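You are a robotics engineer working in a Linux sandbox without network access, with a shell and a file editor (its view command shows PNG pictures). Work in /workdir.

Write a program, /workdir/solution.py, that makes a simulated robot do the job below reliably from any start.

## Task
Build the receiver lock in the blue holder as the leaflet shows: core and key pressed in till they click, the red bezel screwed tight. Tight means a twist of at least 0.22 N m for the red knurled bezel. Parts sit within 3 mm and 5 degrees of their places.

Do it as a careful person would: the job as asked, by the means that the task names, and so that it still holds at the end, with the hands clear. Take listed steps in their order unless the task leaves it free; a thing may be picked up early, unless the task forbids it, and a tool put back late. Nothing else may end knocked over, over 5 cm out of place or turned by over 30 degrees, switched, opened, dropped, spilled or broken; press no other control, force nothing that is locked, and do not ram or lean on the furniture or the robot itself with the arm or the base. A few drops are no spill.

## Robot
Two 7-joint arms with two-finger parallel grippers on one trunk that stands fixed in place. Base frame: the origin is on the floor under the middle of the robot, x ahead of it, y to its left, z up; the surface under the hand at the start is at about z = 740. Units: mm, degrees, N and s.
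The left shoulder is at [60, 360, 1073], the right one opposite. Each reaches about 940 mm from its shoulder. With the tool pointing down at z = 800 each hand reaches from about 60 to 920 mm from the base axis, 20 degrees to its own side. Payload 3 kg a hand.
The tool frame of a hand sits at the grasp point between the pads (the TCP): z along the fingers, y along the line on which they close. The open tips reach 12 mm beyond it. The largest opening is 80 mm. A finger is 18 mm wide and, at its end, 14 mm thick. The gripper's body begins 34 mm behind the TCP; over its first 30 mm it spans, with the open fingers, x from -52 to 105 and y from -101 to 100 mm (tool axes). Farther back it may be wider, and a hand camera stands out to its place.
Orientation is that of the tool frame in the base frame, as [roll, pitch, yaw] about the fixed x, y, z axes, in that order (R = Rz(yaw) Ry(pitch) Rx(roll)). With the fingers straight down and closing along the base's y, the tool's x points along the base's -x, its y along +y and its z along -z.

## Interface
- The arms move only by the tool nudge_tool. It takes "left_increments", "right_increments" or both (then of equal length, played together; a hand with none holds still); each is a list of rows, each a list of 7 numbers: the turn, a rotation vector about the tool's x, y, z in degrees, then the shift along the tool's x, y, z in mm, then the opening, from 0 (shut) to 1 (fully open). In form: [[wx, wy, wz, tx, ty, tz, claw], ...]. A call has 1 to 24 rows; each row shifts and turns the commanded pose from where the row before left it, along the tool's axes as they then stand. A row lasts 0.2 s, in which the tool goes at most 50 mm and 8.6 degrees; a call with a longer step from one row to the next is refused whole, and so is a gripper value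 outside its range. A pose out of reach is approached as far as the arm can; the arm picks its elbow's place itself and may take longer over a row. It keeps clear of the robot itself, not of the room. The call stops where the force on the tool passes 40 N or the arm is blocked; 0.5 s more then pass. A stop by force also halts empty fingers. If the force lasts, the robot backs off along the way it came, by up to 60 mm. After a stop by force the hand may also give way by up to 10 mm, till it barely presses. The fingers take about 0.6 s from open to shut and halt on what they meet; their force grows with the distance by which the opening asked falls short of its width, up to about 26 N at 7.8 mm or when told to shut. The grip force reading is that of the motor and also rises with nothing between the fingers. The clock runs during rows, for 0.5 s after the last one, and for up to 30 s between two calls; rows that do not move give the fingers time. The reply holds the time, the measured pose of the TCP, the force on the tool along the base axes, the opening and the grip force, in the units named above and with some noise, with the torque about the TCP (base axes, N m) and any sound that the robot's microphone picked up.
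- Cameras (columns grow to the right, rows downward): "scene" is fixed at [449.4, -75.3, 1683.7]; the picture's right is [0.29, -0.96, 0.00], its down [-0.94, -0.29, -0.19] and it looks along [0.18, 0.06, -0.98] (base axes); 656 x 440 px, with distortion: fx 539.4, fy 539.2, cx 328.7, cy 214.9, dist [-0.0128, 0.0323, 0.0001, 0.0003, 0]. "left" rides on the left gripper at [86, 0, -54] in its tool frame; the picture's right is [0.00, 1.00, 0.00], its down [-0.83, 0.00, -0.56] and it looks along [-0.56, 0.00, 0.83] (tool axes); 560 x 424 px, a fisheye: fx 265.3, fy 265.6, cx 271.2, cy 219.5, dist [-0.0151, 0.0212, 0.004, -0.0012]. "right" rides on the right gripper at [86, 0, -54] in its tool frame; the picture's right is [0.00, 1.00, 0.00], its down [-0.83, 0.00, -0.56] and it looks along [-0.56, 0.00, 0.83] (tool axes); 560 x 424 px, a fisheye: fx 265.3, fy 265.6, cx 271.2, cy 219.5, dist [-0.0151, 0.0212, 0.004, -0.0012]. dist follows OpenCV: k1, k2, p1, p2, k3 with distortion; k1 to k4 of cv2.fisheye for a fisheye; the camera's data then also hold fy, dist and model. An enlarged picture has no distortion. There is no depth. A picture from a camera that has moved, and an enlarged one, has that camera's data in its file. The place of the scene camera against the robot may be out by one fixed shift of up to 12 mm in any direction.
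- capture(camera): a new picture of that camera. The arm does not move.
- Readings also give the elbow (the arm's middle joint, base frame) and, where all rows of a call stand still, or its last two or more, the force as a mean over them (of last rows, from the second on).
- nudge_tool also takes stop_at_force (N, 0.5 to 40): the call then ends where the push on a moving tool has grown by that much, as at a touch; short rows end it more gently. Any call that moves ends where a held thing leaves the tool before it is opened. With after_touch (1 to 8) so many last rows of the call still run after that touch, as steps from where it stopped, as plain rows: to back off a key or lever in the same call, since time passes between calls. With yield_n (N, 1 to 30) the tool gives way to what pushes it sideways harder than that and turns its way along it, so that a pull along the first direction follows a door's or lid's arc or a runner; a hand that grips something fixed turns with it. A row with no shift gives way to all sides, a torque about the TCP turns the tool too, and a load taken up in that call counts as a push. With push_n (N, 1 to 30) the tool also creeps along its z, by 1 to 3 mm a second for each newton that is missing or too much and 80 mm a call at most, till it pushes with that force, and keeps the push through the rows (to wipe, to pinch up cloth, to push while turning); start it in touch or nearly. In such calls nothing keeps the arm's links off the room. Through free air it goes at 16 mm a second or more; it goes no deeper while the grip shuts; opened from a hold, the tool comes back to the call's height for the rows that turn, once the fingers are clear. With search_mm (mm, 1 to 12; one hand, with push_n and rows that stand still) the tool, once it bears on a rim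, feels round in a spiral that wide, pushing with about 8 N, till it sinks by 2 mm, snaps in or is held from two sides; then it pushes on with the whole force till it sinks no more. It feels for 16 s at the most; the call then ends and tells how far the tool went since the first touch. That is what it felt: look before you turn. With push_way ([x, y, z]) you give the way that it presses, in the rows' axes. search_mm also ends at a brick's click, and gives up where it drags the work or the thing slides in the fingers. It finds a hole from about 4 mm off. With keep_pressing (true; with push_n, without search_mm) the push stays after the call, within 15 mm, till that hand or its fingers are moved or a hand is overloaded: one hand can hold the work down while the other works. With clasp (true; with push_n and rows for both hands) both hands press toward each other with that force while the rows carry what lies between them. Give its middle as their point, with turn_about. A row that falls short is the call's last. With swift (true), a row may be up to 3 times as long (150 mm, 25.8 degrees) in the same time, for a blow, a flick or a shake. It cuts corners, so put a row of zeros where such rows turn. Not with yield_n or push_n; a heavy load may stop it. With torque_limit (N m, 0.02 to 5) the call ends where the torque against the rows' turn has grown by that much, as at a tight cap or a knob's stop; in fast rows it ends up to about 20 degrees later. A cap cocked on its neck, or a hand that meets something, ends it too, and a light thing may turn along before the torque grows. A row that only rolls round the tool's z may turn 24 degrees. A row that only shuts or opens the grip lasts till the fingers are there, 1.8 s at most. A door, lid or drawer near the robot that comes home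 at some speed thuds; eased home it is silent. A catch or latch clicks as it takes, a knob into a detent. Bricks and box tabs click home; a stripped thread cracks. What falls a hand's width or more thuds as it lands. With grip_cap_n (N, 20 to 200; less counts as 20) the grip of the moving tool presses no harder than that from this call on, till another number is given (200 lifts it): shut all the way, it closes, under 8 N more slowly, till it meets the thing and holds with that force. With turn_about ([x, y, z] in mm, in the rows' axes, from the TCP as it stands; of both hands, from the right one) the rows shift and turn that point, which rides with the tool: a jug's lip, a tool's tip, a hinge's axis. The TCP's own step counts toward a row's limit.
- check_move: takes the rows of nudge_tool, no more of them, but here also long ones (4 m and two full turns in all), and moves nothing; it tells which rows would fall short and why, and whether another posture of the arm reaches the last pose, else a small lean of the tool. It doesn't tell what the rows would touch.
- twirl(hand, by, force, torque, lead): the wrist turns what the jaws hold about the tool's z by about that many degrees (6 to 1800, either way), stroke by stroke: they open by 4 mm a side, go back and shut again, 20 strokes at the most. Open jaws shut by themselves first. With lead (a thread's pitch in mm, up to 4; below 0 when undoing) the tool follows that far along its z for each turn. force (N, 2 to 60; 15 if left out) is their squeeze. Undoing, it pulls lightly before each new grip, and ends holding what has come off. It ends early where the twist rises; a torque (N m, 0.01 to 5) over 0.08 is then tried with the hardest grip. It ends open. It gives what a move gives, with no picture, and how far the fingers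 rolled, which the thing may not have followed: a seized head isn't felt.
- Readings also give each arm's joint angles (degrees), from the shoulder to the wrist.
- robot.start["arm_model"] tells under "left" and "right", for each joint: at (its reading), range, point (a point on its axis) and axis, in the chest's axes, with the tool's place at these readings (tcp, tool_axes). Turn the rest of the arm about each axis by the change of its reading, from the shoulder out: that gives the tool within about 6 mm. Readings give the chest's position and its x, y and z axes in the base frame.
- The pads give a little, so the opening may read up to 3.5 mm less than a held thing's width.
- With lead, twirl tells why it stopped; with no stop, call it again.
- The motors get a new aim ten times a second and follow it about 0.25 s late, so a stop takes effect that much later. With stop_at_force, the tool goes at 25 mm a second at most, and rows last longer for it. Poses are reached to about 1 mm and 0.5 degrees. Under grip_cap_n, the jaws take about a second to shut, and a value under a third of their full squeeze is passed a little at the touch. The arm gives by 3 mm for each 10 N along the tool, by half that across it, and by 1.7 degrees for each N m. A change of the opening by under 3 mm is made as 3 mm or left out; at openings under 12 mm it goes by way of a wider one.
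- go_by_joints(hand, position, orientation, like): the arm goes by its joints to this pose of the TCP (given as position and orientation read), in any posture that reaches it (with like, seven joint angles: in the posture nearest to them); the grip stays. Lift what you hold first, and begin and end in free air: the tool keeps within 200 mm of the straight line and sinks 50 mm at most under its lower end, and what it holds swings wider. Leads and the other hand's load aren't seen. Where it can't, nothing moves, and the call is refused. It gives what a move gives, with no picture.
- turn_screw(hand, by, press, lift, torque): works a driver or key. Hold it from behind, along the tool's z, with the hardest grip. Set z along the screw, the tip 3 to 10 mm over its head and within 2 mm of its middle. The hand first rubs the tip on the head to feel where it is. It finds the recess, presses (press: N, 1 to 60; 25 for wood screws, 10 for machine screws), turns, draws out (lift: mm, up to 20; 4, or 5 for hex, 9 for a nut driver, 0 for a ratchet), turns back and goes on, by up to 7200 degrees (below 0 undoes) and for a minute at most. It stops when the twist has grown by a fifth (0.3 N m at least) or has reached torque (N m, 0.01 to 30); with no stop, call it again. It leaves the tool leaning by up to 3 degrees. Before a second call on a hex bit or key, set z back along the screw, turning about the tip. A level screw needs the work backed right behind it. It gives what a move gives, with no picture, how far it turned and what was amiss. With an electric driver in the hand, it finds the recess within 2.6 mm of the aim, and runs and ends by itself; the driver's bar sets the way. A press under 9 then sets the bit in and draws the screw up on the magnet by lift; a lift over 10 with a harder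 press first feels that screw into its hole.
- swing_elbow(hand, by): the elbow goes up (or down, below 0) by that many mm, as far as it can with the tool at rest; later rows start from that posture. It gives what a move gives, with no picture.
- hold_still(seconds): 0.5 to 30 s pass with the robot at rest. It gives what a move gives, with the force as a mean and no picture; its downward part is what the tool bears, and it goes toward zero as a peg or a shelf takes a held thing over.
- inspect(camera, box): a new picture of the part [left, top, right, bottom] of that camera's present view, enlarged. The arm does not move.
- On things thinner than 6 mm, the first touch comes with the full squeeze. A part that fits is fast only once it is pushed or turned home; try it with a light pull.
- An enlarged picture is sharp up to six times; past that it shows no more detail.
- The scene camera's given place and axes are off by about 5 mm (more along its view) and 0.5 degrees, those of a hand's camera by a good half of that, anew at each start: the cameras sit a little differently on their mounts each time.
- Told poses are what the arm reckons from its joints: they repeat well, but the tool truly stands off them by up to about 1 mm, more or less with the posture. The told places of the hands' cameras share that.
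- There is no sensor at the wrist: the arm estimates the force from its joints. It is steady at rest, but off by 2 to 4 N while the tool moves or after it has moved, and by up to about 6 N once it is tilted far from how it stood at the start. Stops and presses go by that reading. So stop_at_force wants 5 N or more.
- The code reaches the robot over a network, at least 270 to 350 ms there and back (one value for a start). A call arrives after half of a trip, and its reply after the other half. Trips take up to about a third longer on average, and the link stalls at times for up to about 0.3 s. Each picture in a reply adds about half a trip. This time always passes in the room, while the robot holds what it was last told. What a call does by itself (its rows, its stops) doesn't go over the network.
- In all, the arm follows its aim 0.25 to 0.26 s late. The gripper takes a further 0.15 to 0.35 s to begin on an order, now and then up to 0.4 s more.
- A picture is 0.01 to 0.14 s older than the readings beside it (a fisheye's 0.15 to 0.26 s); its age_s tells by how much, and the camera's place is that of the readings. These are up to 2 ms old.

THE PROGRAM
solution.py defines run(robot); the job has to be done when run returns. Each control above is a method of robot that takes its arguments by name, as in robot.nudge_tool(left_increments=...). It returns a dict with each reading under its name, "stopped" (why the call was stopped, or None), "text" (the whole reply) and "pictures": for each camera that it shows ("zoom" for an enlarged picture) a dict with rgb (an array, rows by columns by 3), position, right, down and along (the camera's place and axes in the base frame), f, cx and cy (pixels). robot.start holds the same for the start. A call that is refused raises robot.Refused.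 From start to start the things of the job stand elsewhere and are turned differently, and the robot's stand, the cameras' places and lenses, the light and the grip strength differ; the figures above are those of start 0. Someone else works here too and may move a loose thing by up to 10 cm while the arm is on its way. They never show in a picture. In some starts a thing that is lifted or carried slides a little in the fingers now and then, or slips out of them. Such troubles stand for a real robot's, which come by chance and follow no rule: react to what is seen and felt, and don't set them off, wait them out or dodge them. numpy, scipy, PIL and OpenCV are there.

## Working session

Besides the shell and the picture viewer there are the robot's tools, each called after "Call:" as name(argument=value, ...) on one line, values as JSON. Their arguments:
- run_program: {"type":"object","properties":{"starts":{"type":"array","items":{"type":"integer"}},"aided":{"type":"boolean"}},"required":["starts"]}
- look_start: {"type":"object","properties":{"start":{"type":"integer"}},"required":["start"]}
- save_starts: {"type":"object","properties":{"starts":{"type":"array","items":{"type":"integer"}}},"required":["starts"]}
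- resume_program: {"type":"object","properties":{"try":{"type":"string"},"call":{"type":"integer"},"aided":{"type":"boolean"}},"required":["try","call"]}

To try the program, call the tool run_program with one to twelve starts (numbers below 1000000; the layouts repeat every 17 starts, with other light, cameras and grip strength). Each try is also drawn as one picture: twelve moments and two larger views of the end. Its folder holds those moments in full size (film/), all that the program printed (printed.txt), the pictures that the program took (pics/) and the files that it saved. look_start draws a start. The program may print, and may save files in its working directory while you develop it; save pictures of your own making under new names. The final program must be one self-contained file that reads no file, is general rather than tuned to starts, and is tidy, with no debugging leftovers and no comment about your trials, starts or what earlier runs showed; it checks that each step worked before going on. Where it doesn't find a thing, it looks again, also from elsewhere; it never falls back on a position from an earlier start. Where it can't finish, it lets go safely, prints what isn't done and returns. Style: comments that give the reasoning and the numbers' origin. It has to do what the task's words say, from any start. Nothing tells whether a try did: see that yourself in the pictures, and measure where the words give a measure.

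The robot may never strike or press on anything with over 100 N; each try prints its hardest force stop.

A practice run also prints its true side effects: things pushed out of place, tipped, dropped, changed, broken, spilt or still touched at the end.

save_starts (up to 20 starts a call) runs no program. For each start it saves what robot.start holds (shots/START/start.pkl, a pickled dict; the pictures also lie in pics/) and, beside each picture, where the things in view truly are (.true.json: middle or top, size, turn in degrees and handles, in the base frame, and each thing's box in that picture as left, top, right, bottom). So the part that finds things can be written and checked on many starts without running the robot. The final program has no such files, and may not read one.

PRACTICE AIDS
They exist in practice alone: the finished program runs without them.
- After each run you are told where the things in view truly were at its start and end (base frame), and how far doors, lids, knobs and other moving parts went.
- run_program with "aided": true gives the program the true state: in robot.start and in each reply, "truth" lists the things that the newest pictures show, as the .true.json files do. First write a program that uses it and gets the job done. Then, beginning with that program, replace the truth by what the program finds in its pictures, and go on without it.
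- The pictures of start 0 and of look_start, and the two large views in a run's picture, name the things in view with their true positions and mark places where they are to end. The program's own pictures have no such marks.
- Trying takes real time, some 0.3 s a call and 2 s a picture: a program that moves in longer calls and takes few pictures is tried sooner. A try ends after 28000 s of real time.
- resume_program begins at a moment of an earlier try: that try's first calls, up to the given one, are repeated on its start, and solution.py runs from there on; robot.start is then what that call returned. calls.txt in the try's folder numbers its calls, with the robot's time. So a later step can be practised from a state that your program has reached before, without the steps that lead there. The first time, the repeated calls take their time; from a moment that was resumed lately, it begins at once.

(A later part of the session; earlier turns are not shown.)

View /workdir/runs/003_start12/pics/001_zoom.png

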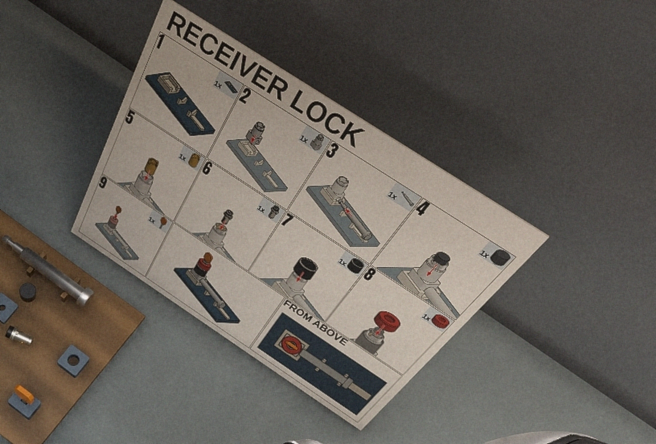

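View /workdir/runs/003_start12/pics/011_right.png

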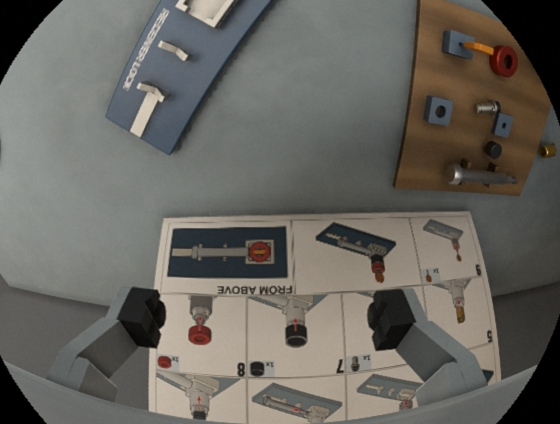

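View /workdir/runs/003_start12/film.png

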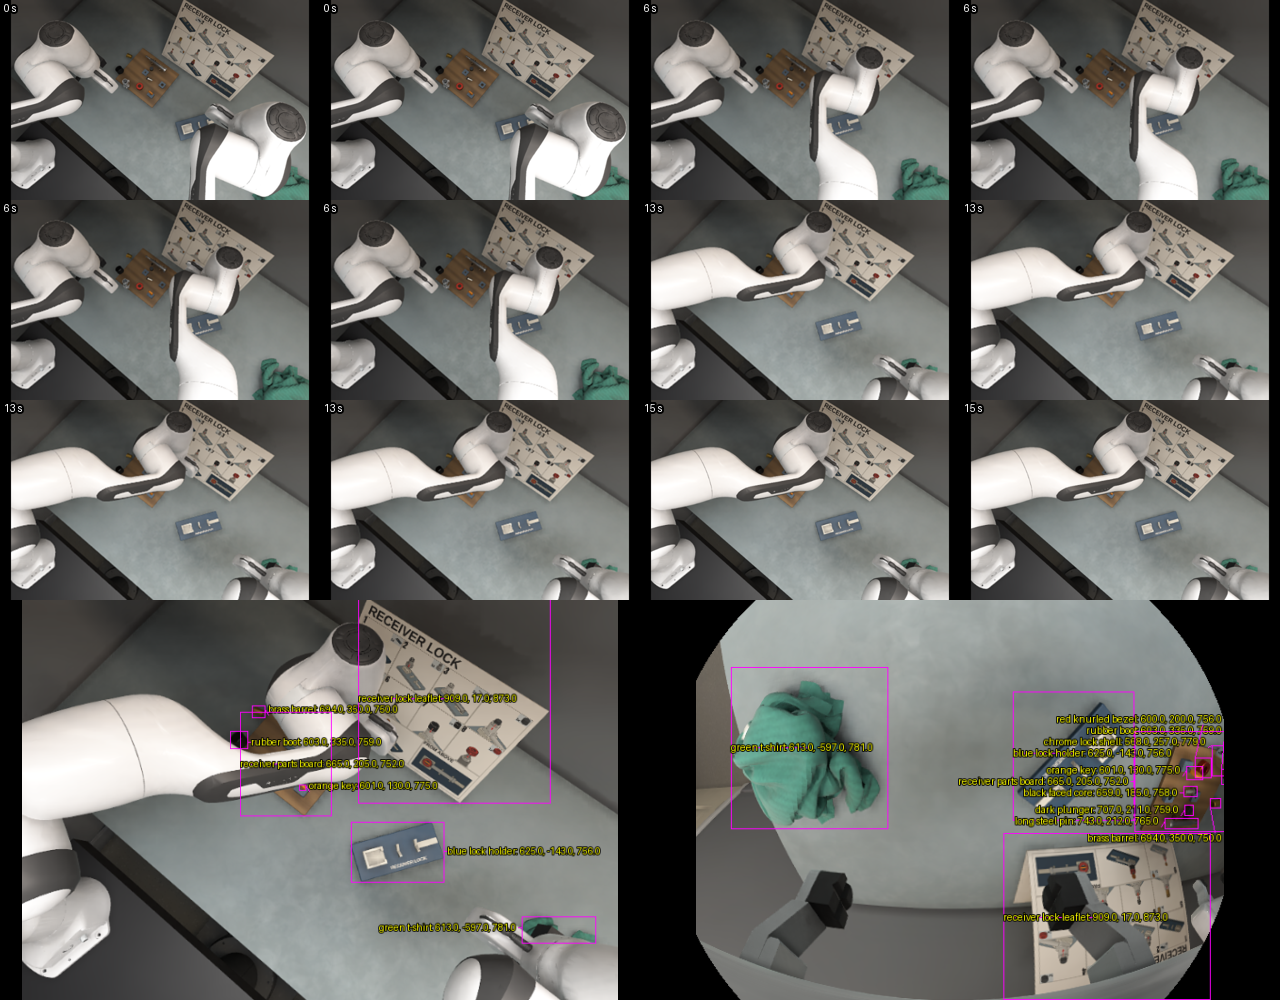

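```bash
mkdir -p /workdir/dev; cd /workdir; cat > dev/lib0.py <<'EOF'
import numpy as np, cv2, pickle
from scipy.spatial.transform import Rotation as Rot
def R_of(o): return Rot.from_euler('xyz', o, degrees=True).as_matrix()
def eul(R): return Rot.from_matrix(R).as_euler('xyz', degrees=True).tolist()
def unit(v): v=np.asarray(v,float); return v/np.linalg.norm(v)
def Rz(a): return Rot.from_euler('z',a,degrees=True).as_matrix()
def Ry(a): return Rot.from_euler('y',a,degrees=True).as_matrix()
def Rx(a): return Rot.from_euler('x',a,degrees=True).as_matrix()
DOWN=np.diag([-1.,1,-1])
CAM=np.array([86.,0,-54])
def project(p, X):
    X=np.asarray(X,float); d=X-p['position']
    x,y,z=d@p['right'],d@p['down'],d@p['along']
    if p.get('model')=='fisheye':
        r=np.hypot(x,y)+1e-12; th=np.arctan2(r,z); k=p['dist']
        s=th*(1+k[0]*th**2+k[1]*th**4+k[2]*th**6+k[3]*th**8)/r
        return np.stack([p['cx']+p['f']*x*s,p['cy']+p['fy']*y*s],-1)
    x=x/z;y=y/z
    if 'dist' in p:
        k1,k2,p1,p2,k3=p['dist']; r2=x*x+y*y; s=1+k1*r2+k2*r2**2+k3*r2**3
        x,y=x*s+2*p1*x*y+p2*(r2+2*x*x), y*s+p1*(r2+2*y*y)+2*p2*x*y
    return np.stack([p['cx']+p['f']*x,p['cy']+p.get('fy',p['f'])*y],-1)
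def tool_for_cam(cam, target, az=None, off=34.0):
    """tool pose with camera at cam, target seen `off` degrees from tool z"""
    cam=np.array(cam,float); d=unit(np.array(target)-cam)
    h=unit([d[0],d[1],0]) if az is None else np.array([np.cos(np.radians(az)),np.sin(np.radians(az)),0])
    y=np.cross([0,0,1],h); y=unit(y-d*(y@d))
    e=np.cross(y,d)  # tool x if off=0
    a=np.radians(off)
    z=np.cos(a)*d+np.sin(a)*e; x=np.cross(y,z)
    R=np.stack([x,y,z],1)
    return cam-R@CAM,R
class Arm:
    def __init__(s,robot,hand):
        s.r=robot; s.h=hand; s.upd(robot.start); s.g=min(1,s.o[hand+'_opening']/80)
    def upd(s,o):
        s.o=o; s.p=np.array(o[s.h+'_position']); s.R=R_of(o[s.h+'_orientation']); return o
    def joints(s,p,R,**k):
        return s.upd(s.r.go_by_joints(hand=s.h,position=list(map(float,p)),orientation=eul(R),**k))
    def rows(s,p,R,step=45,ang=8,n=None):
        rv=Rot.from_matrix(s.R.T@R).as_rotvec(degrees=True); d=np.array(p)-s.p
        n=n or max(1,int(np.ceil(max(np.linalg.norm(rv)/ang,np.linalg.norm(d)/step))))
        out=[];Rc=s.R.copy();dR=Rot.from_rotvec(rv/n,degrees=True).as_matrix()
        for i in range(n):
            out.append([*map(float,rv/n),*map(float,Rc.T@d/n),s.g]); Rc=Rc@dR
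        return out
    def nudge(s,rows,**k):
        return s.upd(s.r.nudge_tool(**{s.h+'_increments':rows},**k))
    def move(s,p,R=None,step=45,ang=8,**k):
        rows=s.rows(p,s.R if R is None else R,step,ang)
        for i in range(0,len(rows),24):
            o=s.nudge(rows[i:i+24],**k)
            if o['stopped']: print('stopped',o['stopped']); break
        return o
    def zoom(s,X,rad,cam=None):
        cam=cam or s.h
        p=s.r.capture(camera=cam)['pictures'][cam]
        u,v=project(p,X); w=rad*p['f']/np.linalg.norm(np.array(X)-p['position'])
        H,W=p['rgb'].shape[:2]
        box=[max(0,int(u-w*1.3)),max(0,int(v-w)),min(W,int(u+w*1.3)),min(H,int(v+w))]
        return s.r.inspect(camera=cam,box=box)['pictures']['zoom']
def save(name,p):
    cv2.imwrite(name+'.png',p['rgb'][...,::-1]); pickle.dump(p,open(name+'.pkl','wb'))
EOF
cat > solution.py <<'EOF'
import sys; sys.path.insert(0,'/workdir/dev')
from lib0 import *
def run(robot):
    A=Arm(robot,'right')
    print(robot.start.keys()); print(robot.start['truth'])
    o0=np.array([812.,17,740]); up=unit([135,0,265]); nrm=np.array([-up[2],0,up[0]])
    Arm(robot,'left').joints([450,400,1100],DOWN)
    k=0
    for row,h in enumerate([205,125,50]):
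        for col,y in enumerate([150,50,-50,-150]):
            X=o0+up*h+np.array([0,y,0])
            if col%2==0:
                T=o0+up*h+np.array([0,y-50,0])
                p,R=tool_for_cam(T+nrm*210,T,off=20)
                print(p,eul(R))
                o=A.move(p,R); print(o['text'], o['pictures'].keys())
            save(f'panel{row}{col}',A.zoom(X,48))
EOF
```

```text
(no output)
```

Call:
run_program(starts=[12], aided=true)

```text
start 12: the program ran to its end; ended at 27 s after 31 calls; force stops 0; side effects: none; picture: runs/004_start12/film.png
truly, at the start (base frame, mm): blue lock holder middle [625.0, -143.0, 756.0], turned -36.0 degrees; chrome lock shell middle [568.0, 257.0, 779.0], turned -138.0 degrees; long steel pin middle [743.0, 212.0, 765.0], turned 1.0 degrees; dark plunger middle [707.0, 211.0, 759.0], turned -104.0 degrees; brass barrel middle [694.0, 350.0, 750.0], turned 14.0 degrees; rubber boot middle [603.0, 335.0, 759.0], turned 116.0 degrees; black faced core middle [659.0, 185.0, 758.0], turned -74.0 degrees; red knurled bezel middle [600.0, 200.0, 756.0], turned -90.0 degrees; orange key middle [601.0, 130.0, 775.0], turned -90.0 degrees; receiver parts board middle [665.0, 205.0, 752.0], turned -90.0 degrees; receiver lock leaflet middle [909.0, 17.0, 873.0], turned -88.0 degrees
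truly, at the end (base frame, mm): blue lock holder middle [625.0, -143.0, 756.0], turned -36.0 degrees; chrome lock shell middle [568.0, 257.0, 779.0], turned -138.0 degrees; long steel pin middle [743.0, 212.0, 765.0], turned 1.0 degrees; dark plunger middle [707.0, 211.0, 759.0], turned -104.0 degrees; brass barrel middle [694.0, 350.0, 750.0], turned 14.0 degrees; rubber boot middle [603.0, 335.0, 759.0], turned 116.0 degrees; black faced core middle [659.0, 185.0, 758.0], turned -74.0 degrees; red knurled bezel middle [600.0, 200.0, 756.0], turned -90.0 degrees; orange key middle [601.0, 130.0, 775.0], turned -90.0 degrees; receiver lock leaflet middle [909.0, 17.0, 873.0], turned -88.0 degrees; receiver parts board middle [665.0, 205.0, 752.0], turned -90.0 degrees
450.1, 399.8, 1100.1]
left_orientation: [-179.9, -0.1, 179.9]
left_wrist_force: [-0.4, -0.6, -0.9]
left_ft_torque: [0.26, 0.03, 0.1]
left_opening: 80.1
left_grip_force: 0.0
left_joint angles: [-1.5, -28.8, -3.9, 143.0, -2.0, 65.8, -4.2]
left_elbow: [-20.1, 363.9, 1389.9]
right_position: [780.1, -80.6, 964.9]
right_orientation: [-179.8, 43.1, -179.9]
right_wrist_force: [0.9, 0.5, -1.6]
right_ft_torque: [-0.43, -0.49, -0.11]
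right_opening: 80.1
right_grip_force: 0.1
right_joint angles: [31.6, 35.2, -14.4, 97.9, -44.6, 10.4, 64.3]
right_elbow: [281.0, -248.0, 1285.0]
right joints allow a turn about the tool's z of: [130.0, -290.0]
chest position: [0.2, -0.0, 1073.0]
chest axes: [[1.0, 0.0, 0.0], [0.0, 1.0, 0.0001], [0.0, -0.0001, 1.0]] dict_keys([])
[747.30093268 117.         899.04239132] [180.0, 43.00416160591339, 180.0]
time_s: 21.0
left_position: [450.0, 400.0, 1100.1]
left_orientation: [-179.9, -0.1, 179.9]
left_wrist_force: [-0.1, 0.7, -1.1]
left_ft_torque: [-0.07, -0.06, 0.14]
left_opening: 80.1
left_grip_force: 0.0
left_joint angles: [-1.5, -28.8, -4.0, 143.0, -2.0, 65.9, -4.2]
left_elbow: [-20.1, 363.9, 1389.9]
right_position: [747.6, 115.1, 899.3]
right_orientation: [-179.8, 43.1, -179.9]
right_wrist_force: [-0.7, 0.7, -1.2]
right_ft_torque: [-0.5, -0.12, -0.12]
right_opening: 80.1
right_grip_force: 0.1
right_joint angles: [45.6, 53.5, -14.0, 74.5, -40.6, 24.0, 74.0]
right_elbow: [285.1, -158.0, 1196.8]
right joints allow a turn about the tool's z of: [90.0, -290.0]
chest position: [0.2, -0.0, 1073.0]
chest axes: [[1.0, 0.0001, 0.0], [-0.0001, 1.0, 0.0001], [0.0, -0.0001, 1.0]] dict_keys([])
[747.30093268 -83.         899.04239132] [180.0, 43.00416160591339, 180.0]
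time_s: 24.6
left_position: [449.9, 400.0, 1100.1]
left_orientation: [-179.9, -0.1, 179.9]
left_wrist_force: [-1.3, 0.6, 0.3]
left_ft_torque: [-0.05, -0.16, 0.11]
left_opening: 80.1
left_grip_force: 0.0
left_joint angles: [-1.5, -28.8, -4.0, 143.0, -2.0, 65.9, -4.2]
left_elbow: [-20.1, 363.9, 1389.9]
right_position: [747.0, -81.8, 898.7]
right_orientation: [179.6, 42.9, -180.0]
right_wrist_force: [0.4, 0.5, -0.9]
right_ft_torque: [-0.46, -0.23, -0.14]
right_opening: 80.1
right_grip_force: 0.1
right_joint angles: [41.2, 39.9, -26.1, 102.6, -54.0, 1.2, 80.0]
right_elbow: [279.1, -217.0, 1267.7]
right joints allow a turn about the tool's z of: [140.0, -300.0]
chest position: [0.1, 0.2, 1073.0]
chest axes: [[1.0, -0.0001, 0.0001], [0.0001, 1.0, -0.0001], [-0.0001, 0.0001, 1.0]] dict_keys([])
```

```bash
cd /workdir; head -c 3500 runs/004_start12/printed.txt; python3 -c "
import cv2,numpy as np
for r in range(3):
    ims=[cv2.imread(f'runs/004_start12/panel{r}{c}.png')[::-1,::-1] for c in range(4)]
    cv2.imwrite(f'pics/leaf{r}.png',np.vstack([np.hstack(ims[:2]),np.hstack(ims[2:])]))
"
```

```text
dict_keys(['stopped', 'text', 'time_s', 'left_position', 'left_orientation', 'left_wrist_force', 'left_ft_torque', 'left_opening', 'left_grip_force', 'left_joint angles', 'left_elbow', 'right_position', 'right_orientation', 'right_wrist_force', 'right_ft_torque', 'right_opening', 'right_grip_force', 'right_joint angles', 'right_elbow', 'chest position', 'chest axes', 'truth', 'pictures', 'arm_model'])
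[{'name': 'blue lock holder', 'centre': [625.0, -143.0, 756.0], 'size': [205.0, 90.0, 32.0], 'yaw': -36.0, 'tilt': 0, 'foot_top_z': [740.0, 772.0]}, {'name': 'chrome lock shell', 'centre': [568.0, 257.0, 779.0], 'size': [36.0, 30.0, 60.0], 'yaw': -138.0, 'tilt': 0, 'foot_top_z': [749.0, 809.0]}, {'name': 'long steel pin', 'centre': [743.0, 212.0, 765.0], 'size': [24.0, 24.0, 130.0], 'yaw': 1.0, 'tilt': 90, 'foot_top_z': [753.0, 777.0]}, {'name': 'dark plunger', 'centre': [707.0, 211.0, 759.0], 'size': [20.0, 20.0, 19.0], 'yaw': -104.0, 'tilt': 0, 'foot_top_z': [749.0, 768.0]}, {'name': 'brass barrel', 'centre': [694.0, 350.0, 750.0], 'size': [19.0, 25.0, 26.0], 'yaw': 14.0, 'tilt': 90, 'foot_top_z': [739.0, 760.0]}, {'name': 'rubber boot', 'centre': [603.0, 335.0, 759.0], 'size': [35.0, 35.0, 26.0], 'yaw': 116.0, 'tilt': 23, 'foot_top_z': [738.0, 780.0]}, {'name': 'black faced core', 'centre': [659.0, 185.0, 758.0], 'size': [19.0, 19.0, 32.0], 'yaw': -74.0, 'tilt': 80, 'foot_top_z': [746.0, 770.0]}, {'name': 'red knurled bezel', 'centre': [600.0, 200.0, 756.0], 'size': [35.0, 35.0, 15.0], 'yaw': -90.0, 'tilt': 0, 'foot_top_z': [749.0, 764.0]}, {'name': 'orange key', 'centre': [601.0, 130.0, 775.0], 'size': [24.0, 6.0, 53.0], 'yaw': -90.0, 'tilt': 3, 'foot_top_z': [749.0, 802.0]}, {'name': 'receiver parts board', 'centre': [665.0, 205.0, 752.0], 'size': [240.0, 220.0, 24.0], 'yaw': -90.0, 'tilt': 0, 'foot_top_z': [740.0, 764.0]}, {'name': 'receiver lock leaflet', 'centre': [909.0, 17.0, 873.0], 'size': [420.0, 193.0, 265.0], 'yaw': -88.0, 'tilt': 0, 'foot_top_z': [740.0, 1005.0]}]
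[ 817.6594288   117.         1037.15351333] [180.0, 43.00416160591339, 180.0]
time_s: 4.0
left_position: [449.7, 400.0, 1100.2]
left_orientation: [-180.0, 0.0, 179.9]
left_wrist_force: [-0.4, -1.4, -0.1]
left_ft_torque: [0.29, 0.07, 0.03]
left_opening: 80.1
left_grip_force: 0.0
left_joint angles: [-1.5, -28.9, -3.9, 143.0, -2.0, 65.8, -4.2]
left_elbow: [-20.9, 363.9, 1388.8]
right_position: [817.2, 116.6, 1038.5]
right_orientation: [179.8, 42.7, 179.9]
right_wrist_force: [-0.9, 1.7, -0.2]
right_ft_torque: [-0.71, -0.48, -0.24]
right_opening: 80.1
right_grip_force: 0.0
right_joint angles: [36.3, 59.4, -2.7, 44.2, -30.8, 44.3, 51.9]
right_elbow: [315.1, -176.9, 1162.8]
right joints allow a turn about the tool's z of: [70.0, -260.0]
chest position: [0.0, -0.0, 1073.0]
chest axes: [[1.0, 0.0001, 0.0002], [-0.0001, 1.0, 0.0002], [-0.0002, -0.0002, 1.0]] dict_keys([])
[ 817.6594288   -83.         1037.15351333] [180.0, 43.00416160591339, 180.0]
time_s: 7.7
left_position: [450.1, 400.1, 1099.9]
left_orientation: [-179.9, -0.1, 179.9]
left_wrist_force: [0.0, 0.0, -0.9]
left_ft_torque: [0.17, 0.03, 0.02]
left_opening: 80.1
left_grip_force: 0.1
left_joint angles: [-1.5, -28.8, -4.0, 143.0, -2.0, 65.8, -4.2]
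left_elbow: [-20.1, 363.9, 1389.9]
right_position: [817.4, -82.6, 1036.4]
right_orientation: [-179.9, 43.1, -179.8]
right_wrist_force: [-1.4, 1.7, -2.3]
right_ft_torque: [-0.56, -0.54, -0.34]
right_opening: 80.1
right_grip_force: 0.0
right_joint angles: [24.5, 34.0, -5.8
```

View /workdir/pics/leaf0.png

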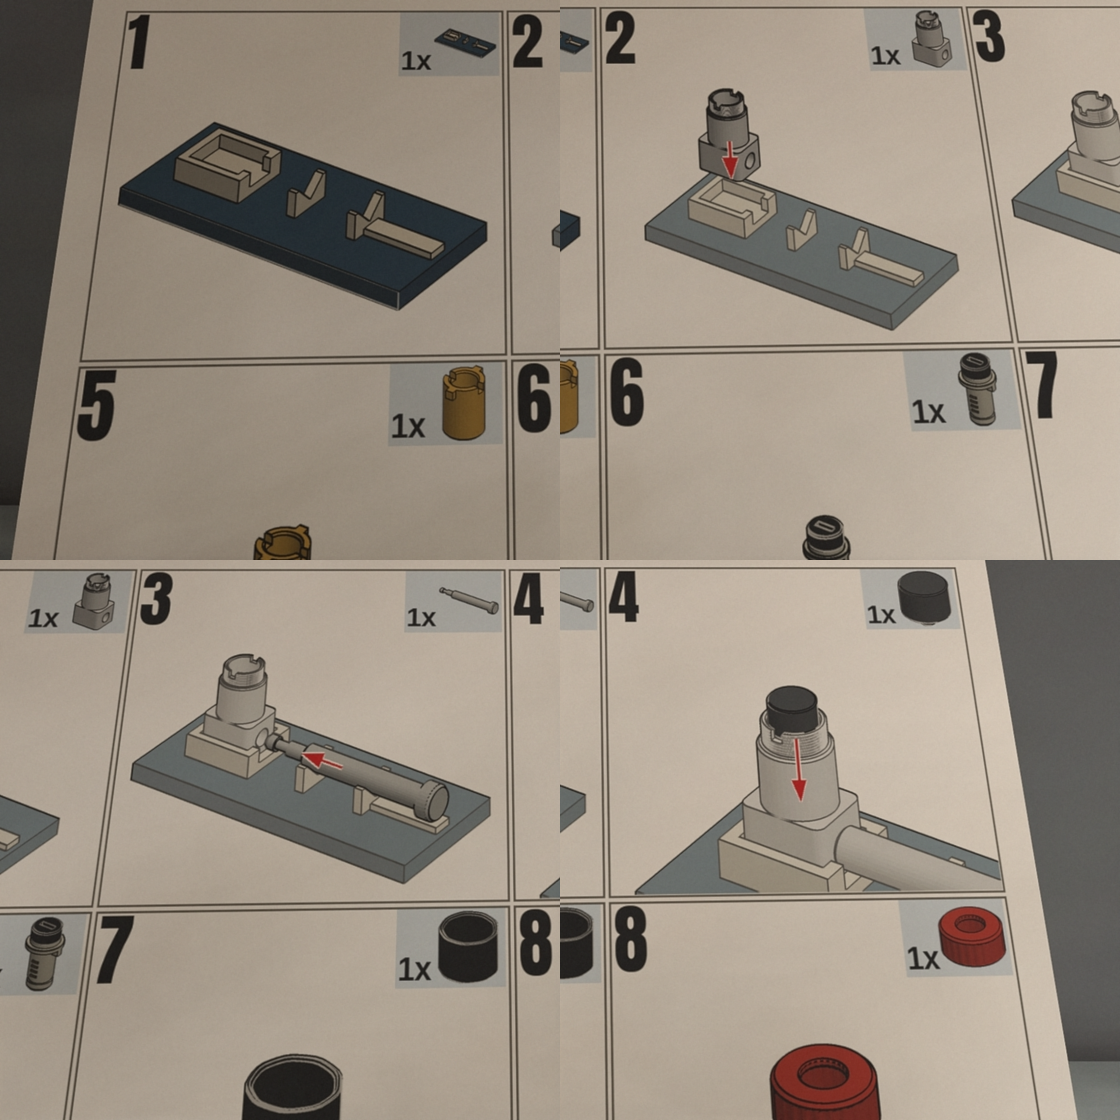

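View /workdir/pics/leaf1.png

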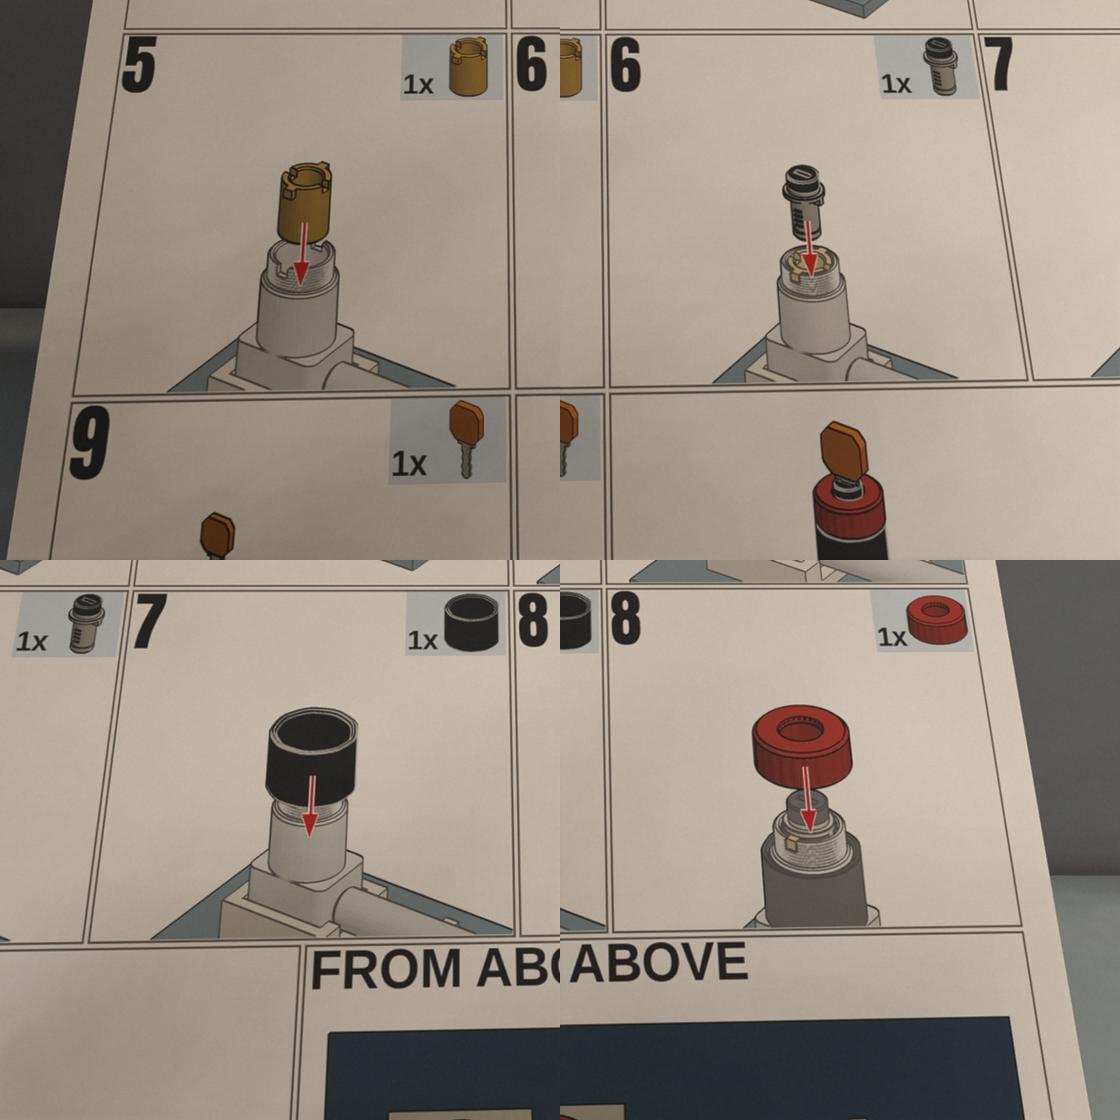

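View /workdir/pics/leaf2.png

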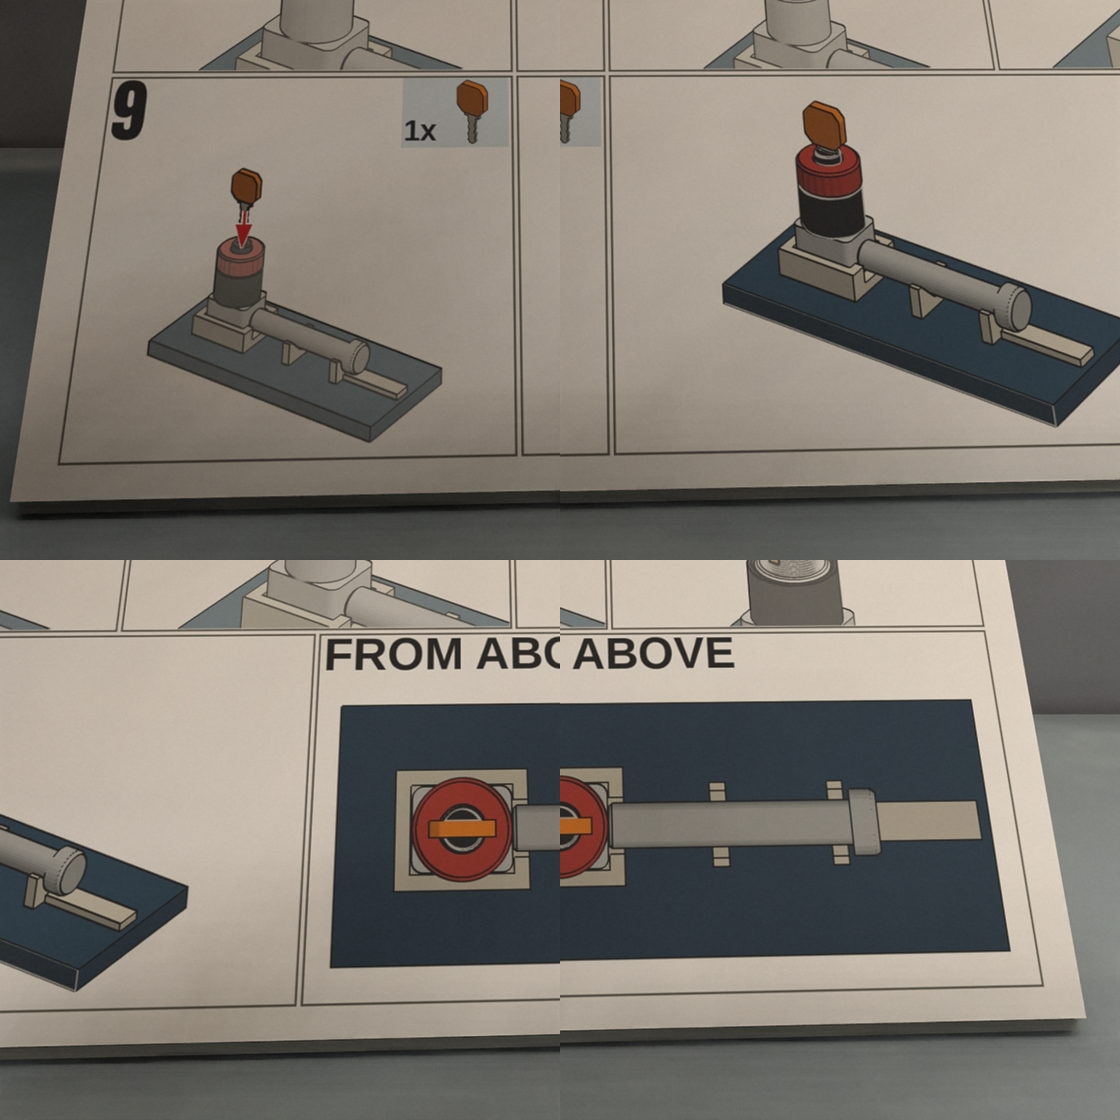

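```bash
cd /workdir; cat > solution.py <<'EOF'
import sys; sys.path.insert(0,'/workdir/dev')
from lib0 import *
def run(robot):
    T={t['name'].split()[-1]:t for t in robot.start['truth']}
    L=Arm(robot,'left'); Rr=Arm(robot,'right')
    Rr.joints([450,-400,1100],DOWN)
    def view(A,name,X,rad,az,el,dist,off=20):
        X=np.array(X,float)
        d=np.array([np.cos(np.radians(az))*np.cos(np.radians(el)),np.sin(np.radians(az))*np.cos(np.radians(el)),-np.sin(np.radians(el))])
        p,R=tool_for_cam(X-d*dist,X,az=az,off=off)
        if p[2]<835: print('low',name,p); return
        try:
            A.joints(p,R,like=[0,20,0,110,0,60,0])
        except robot.Refused as e:
            print('refused',name,az,el,e); return
        save(f'{name}_{az}_{el}',A.zoom(X,rad))
    for n,rad in [('shell',36),('core',22),('plunger',20),('barrel',20),('boot',26),('bezel',24),('key',32),('pin',60)]:
        for az,el in [(0,89),(0,40),(-80,40),(80,40)]:
            view(L,n,T[n]['centre'],rad,az,el,210)
    L.joints([450,400,1100],DOWN)
    for az,el in [(0,89),(54,40),(-36,40),(100,40)]:
        view(Rr,'holder',T['holder']['centre'],90,az,el,250)
EOF
```

```text
(no output)
```

Call:
run_program(starts=[12], aided=true)

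```text
start 12: the program ran to its end; ended at 186 s after 108 calls; force stops 0; side effects: none; picture: runs/005_start12/film.png
truly, at the start (base frame, mm): blue lock holder middle [625.0, -143.0, 756.0], turned -36.0 degrees; chrome lock shell middle [568.0, 257.0, 779.0], turned -138.0 degrees; long steel pin middle [743.0, 212.0, 765.0], turned 1.0 degrees; dark plunger middle [707.0, 211.0, 759.0], turned -104.0 degrees; brass barrel middle [694.0, 350.0, 750.0], turned 14.0 degrees; rubber boot middle [603.0, 335.0, 759.0], turned 116.0 degrees; black faced core middle [659.0, 185.0, 758.0], turned -74.0 degrees; red knurled bezel middle [600.0, 200.0, 756.0], turned -90.0 degrees; orange key middle [601.0, 130.0, 775.0], turned -90.0 degrees; receiver parts board middle [665.0, 205.0, 752.0], turned -90.0 degrees; receiver lock leaflet middle [909.0, 17.0, 873.0], turned -88.0 degrees
truly, at the end (base frame, mm): blue lock holder middle [625.0, -143.0, 756.0], turned -36.0 degrees; chrome lock shell middle [568.0, 257.0, 779.0], turned -138.0 degrees; long steel pin middle [743.0, 212.0, 765.0], turned 1.0 degrees; dark plunger middle [707.0, 211.0, 759.0], turned -104.0 degrees; brass barrel middle [694.0, 350.0, 750.0], turned 14.0 degrees; rubber boot middle [603.0, 335.0, 759.0], turned 116.0 degrees; black faced core middle [659.0, 185.0, 758.0], turned -74.0 degrees; red knurled bezel middle [600.0, 200.0, 756.0], turned -90.0 degrees; orange key middle [601.0, 130.0, 775.0], turned -90.0 degrees; receiver lock leaflet middle [909.0, 17.0, 873.0], turned -88.0 degrees; green t-shirt middle [613.0, -597.0, 781.0], its own corners (two of the hem, then the upper outer ends) [[744.0, -598.0, 743.0], [597.0, -621.0, 742.0], [709.0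, -492.0, 741.0], [698.0, -664.0, 741.0]], the middle of its top edge [482.0, -571.0, 748.0], 13% lying open
refused pin 0 89 it found no way there; nothing moved
```

```bash
cd /workdir; cat > dev/mont.py <<'EOF'
import sys,cv2,numpy as np
def mont(files,out,cols=2,flip=True,scale=1,label=True):
    ims=[]
    for f in files:
        im=cv2.imread(f) if isinstance(f,str) else f
        if flip: im=im[::-1,::-1].copy()
        if scale!=1: im=cv2.resize(im,None,fx=scale,fy=scale,interpolation=cv2.INTER_AREA if scale<1 else cv2.INTER_CUBIC)
        if label and isinstance(f,str): cv2.putText(im,f.split('/')[-1][:-4],(4,14),0,0.5,(0,255,255),1)
        ims.append(im)
    H=max(i.shape[0] for i in ims);W=max(i.shape[1] for i in ims)
    rows=(len(ims)+cols-1)//cols
    M=np.zeros((rows*H,cols*W,3),np.uint8)
    for k,i in enumerate(ims): M[k//cols*H:k//cols*H+i.shape[0],k%cols*W:k%cols*W+i.shape[1]]=i
    cv2.imwrite(out,M)
if __name__=='__main__':
    mont(sys.argv[4:],sys.argv[1],int(sys.argv[2]),scale=float(sys.argv[3]))
EOF
R=runs/005_start12; python3 dev/mont.py pics/a.png 4 0.9 $R/shell*.png $R/core*.png $R/plunger*.png $R/barrel*.png;  python3 dev/mont.py pics/b.png 4 0.9 $R/boot*.png $R/bezel*.png $R/key*.png $R/pin*.png; python3 dev/mont.py pics/c.png 2 1 $R/holder*.png
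```

```text
(no output)
```

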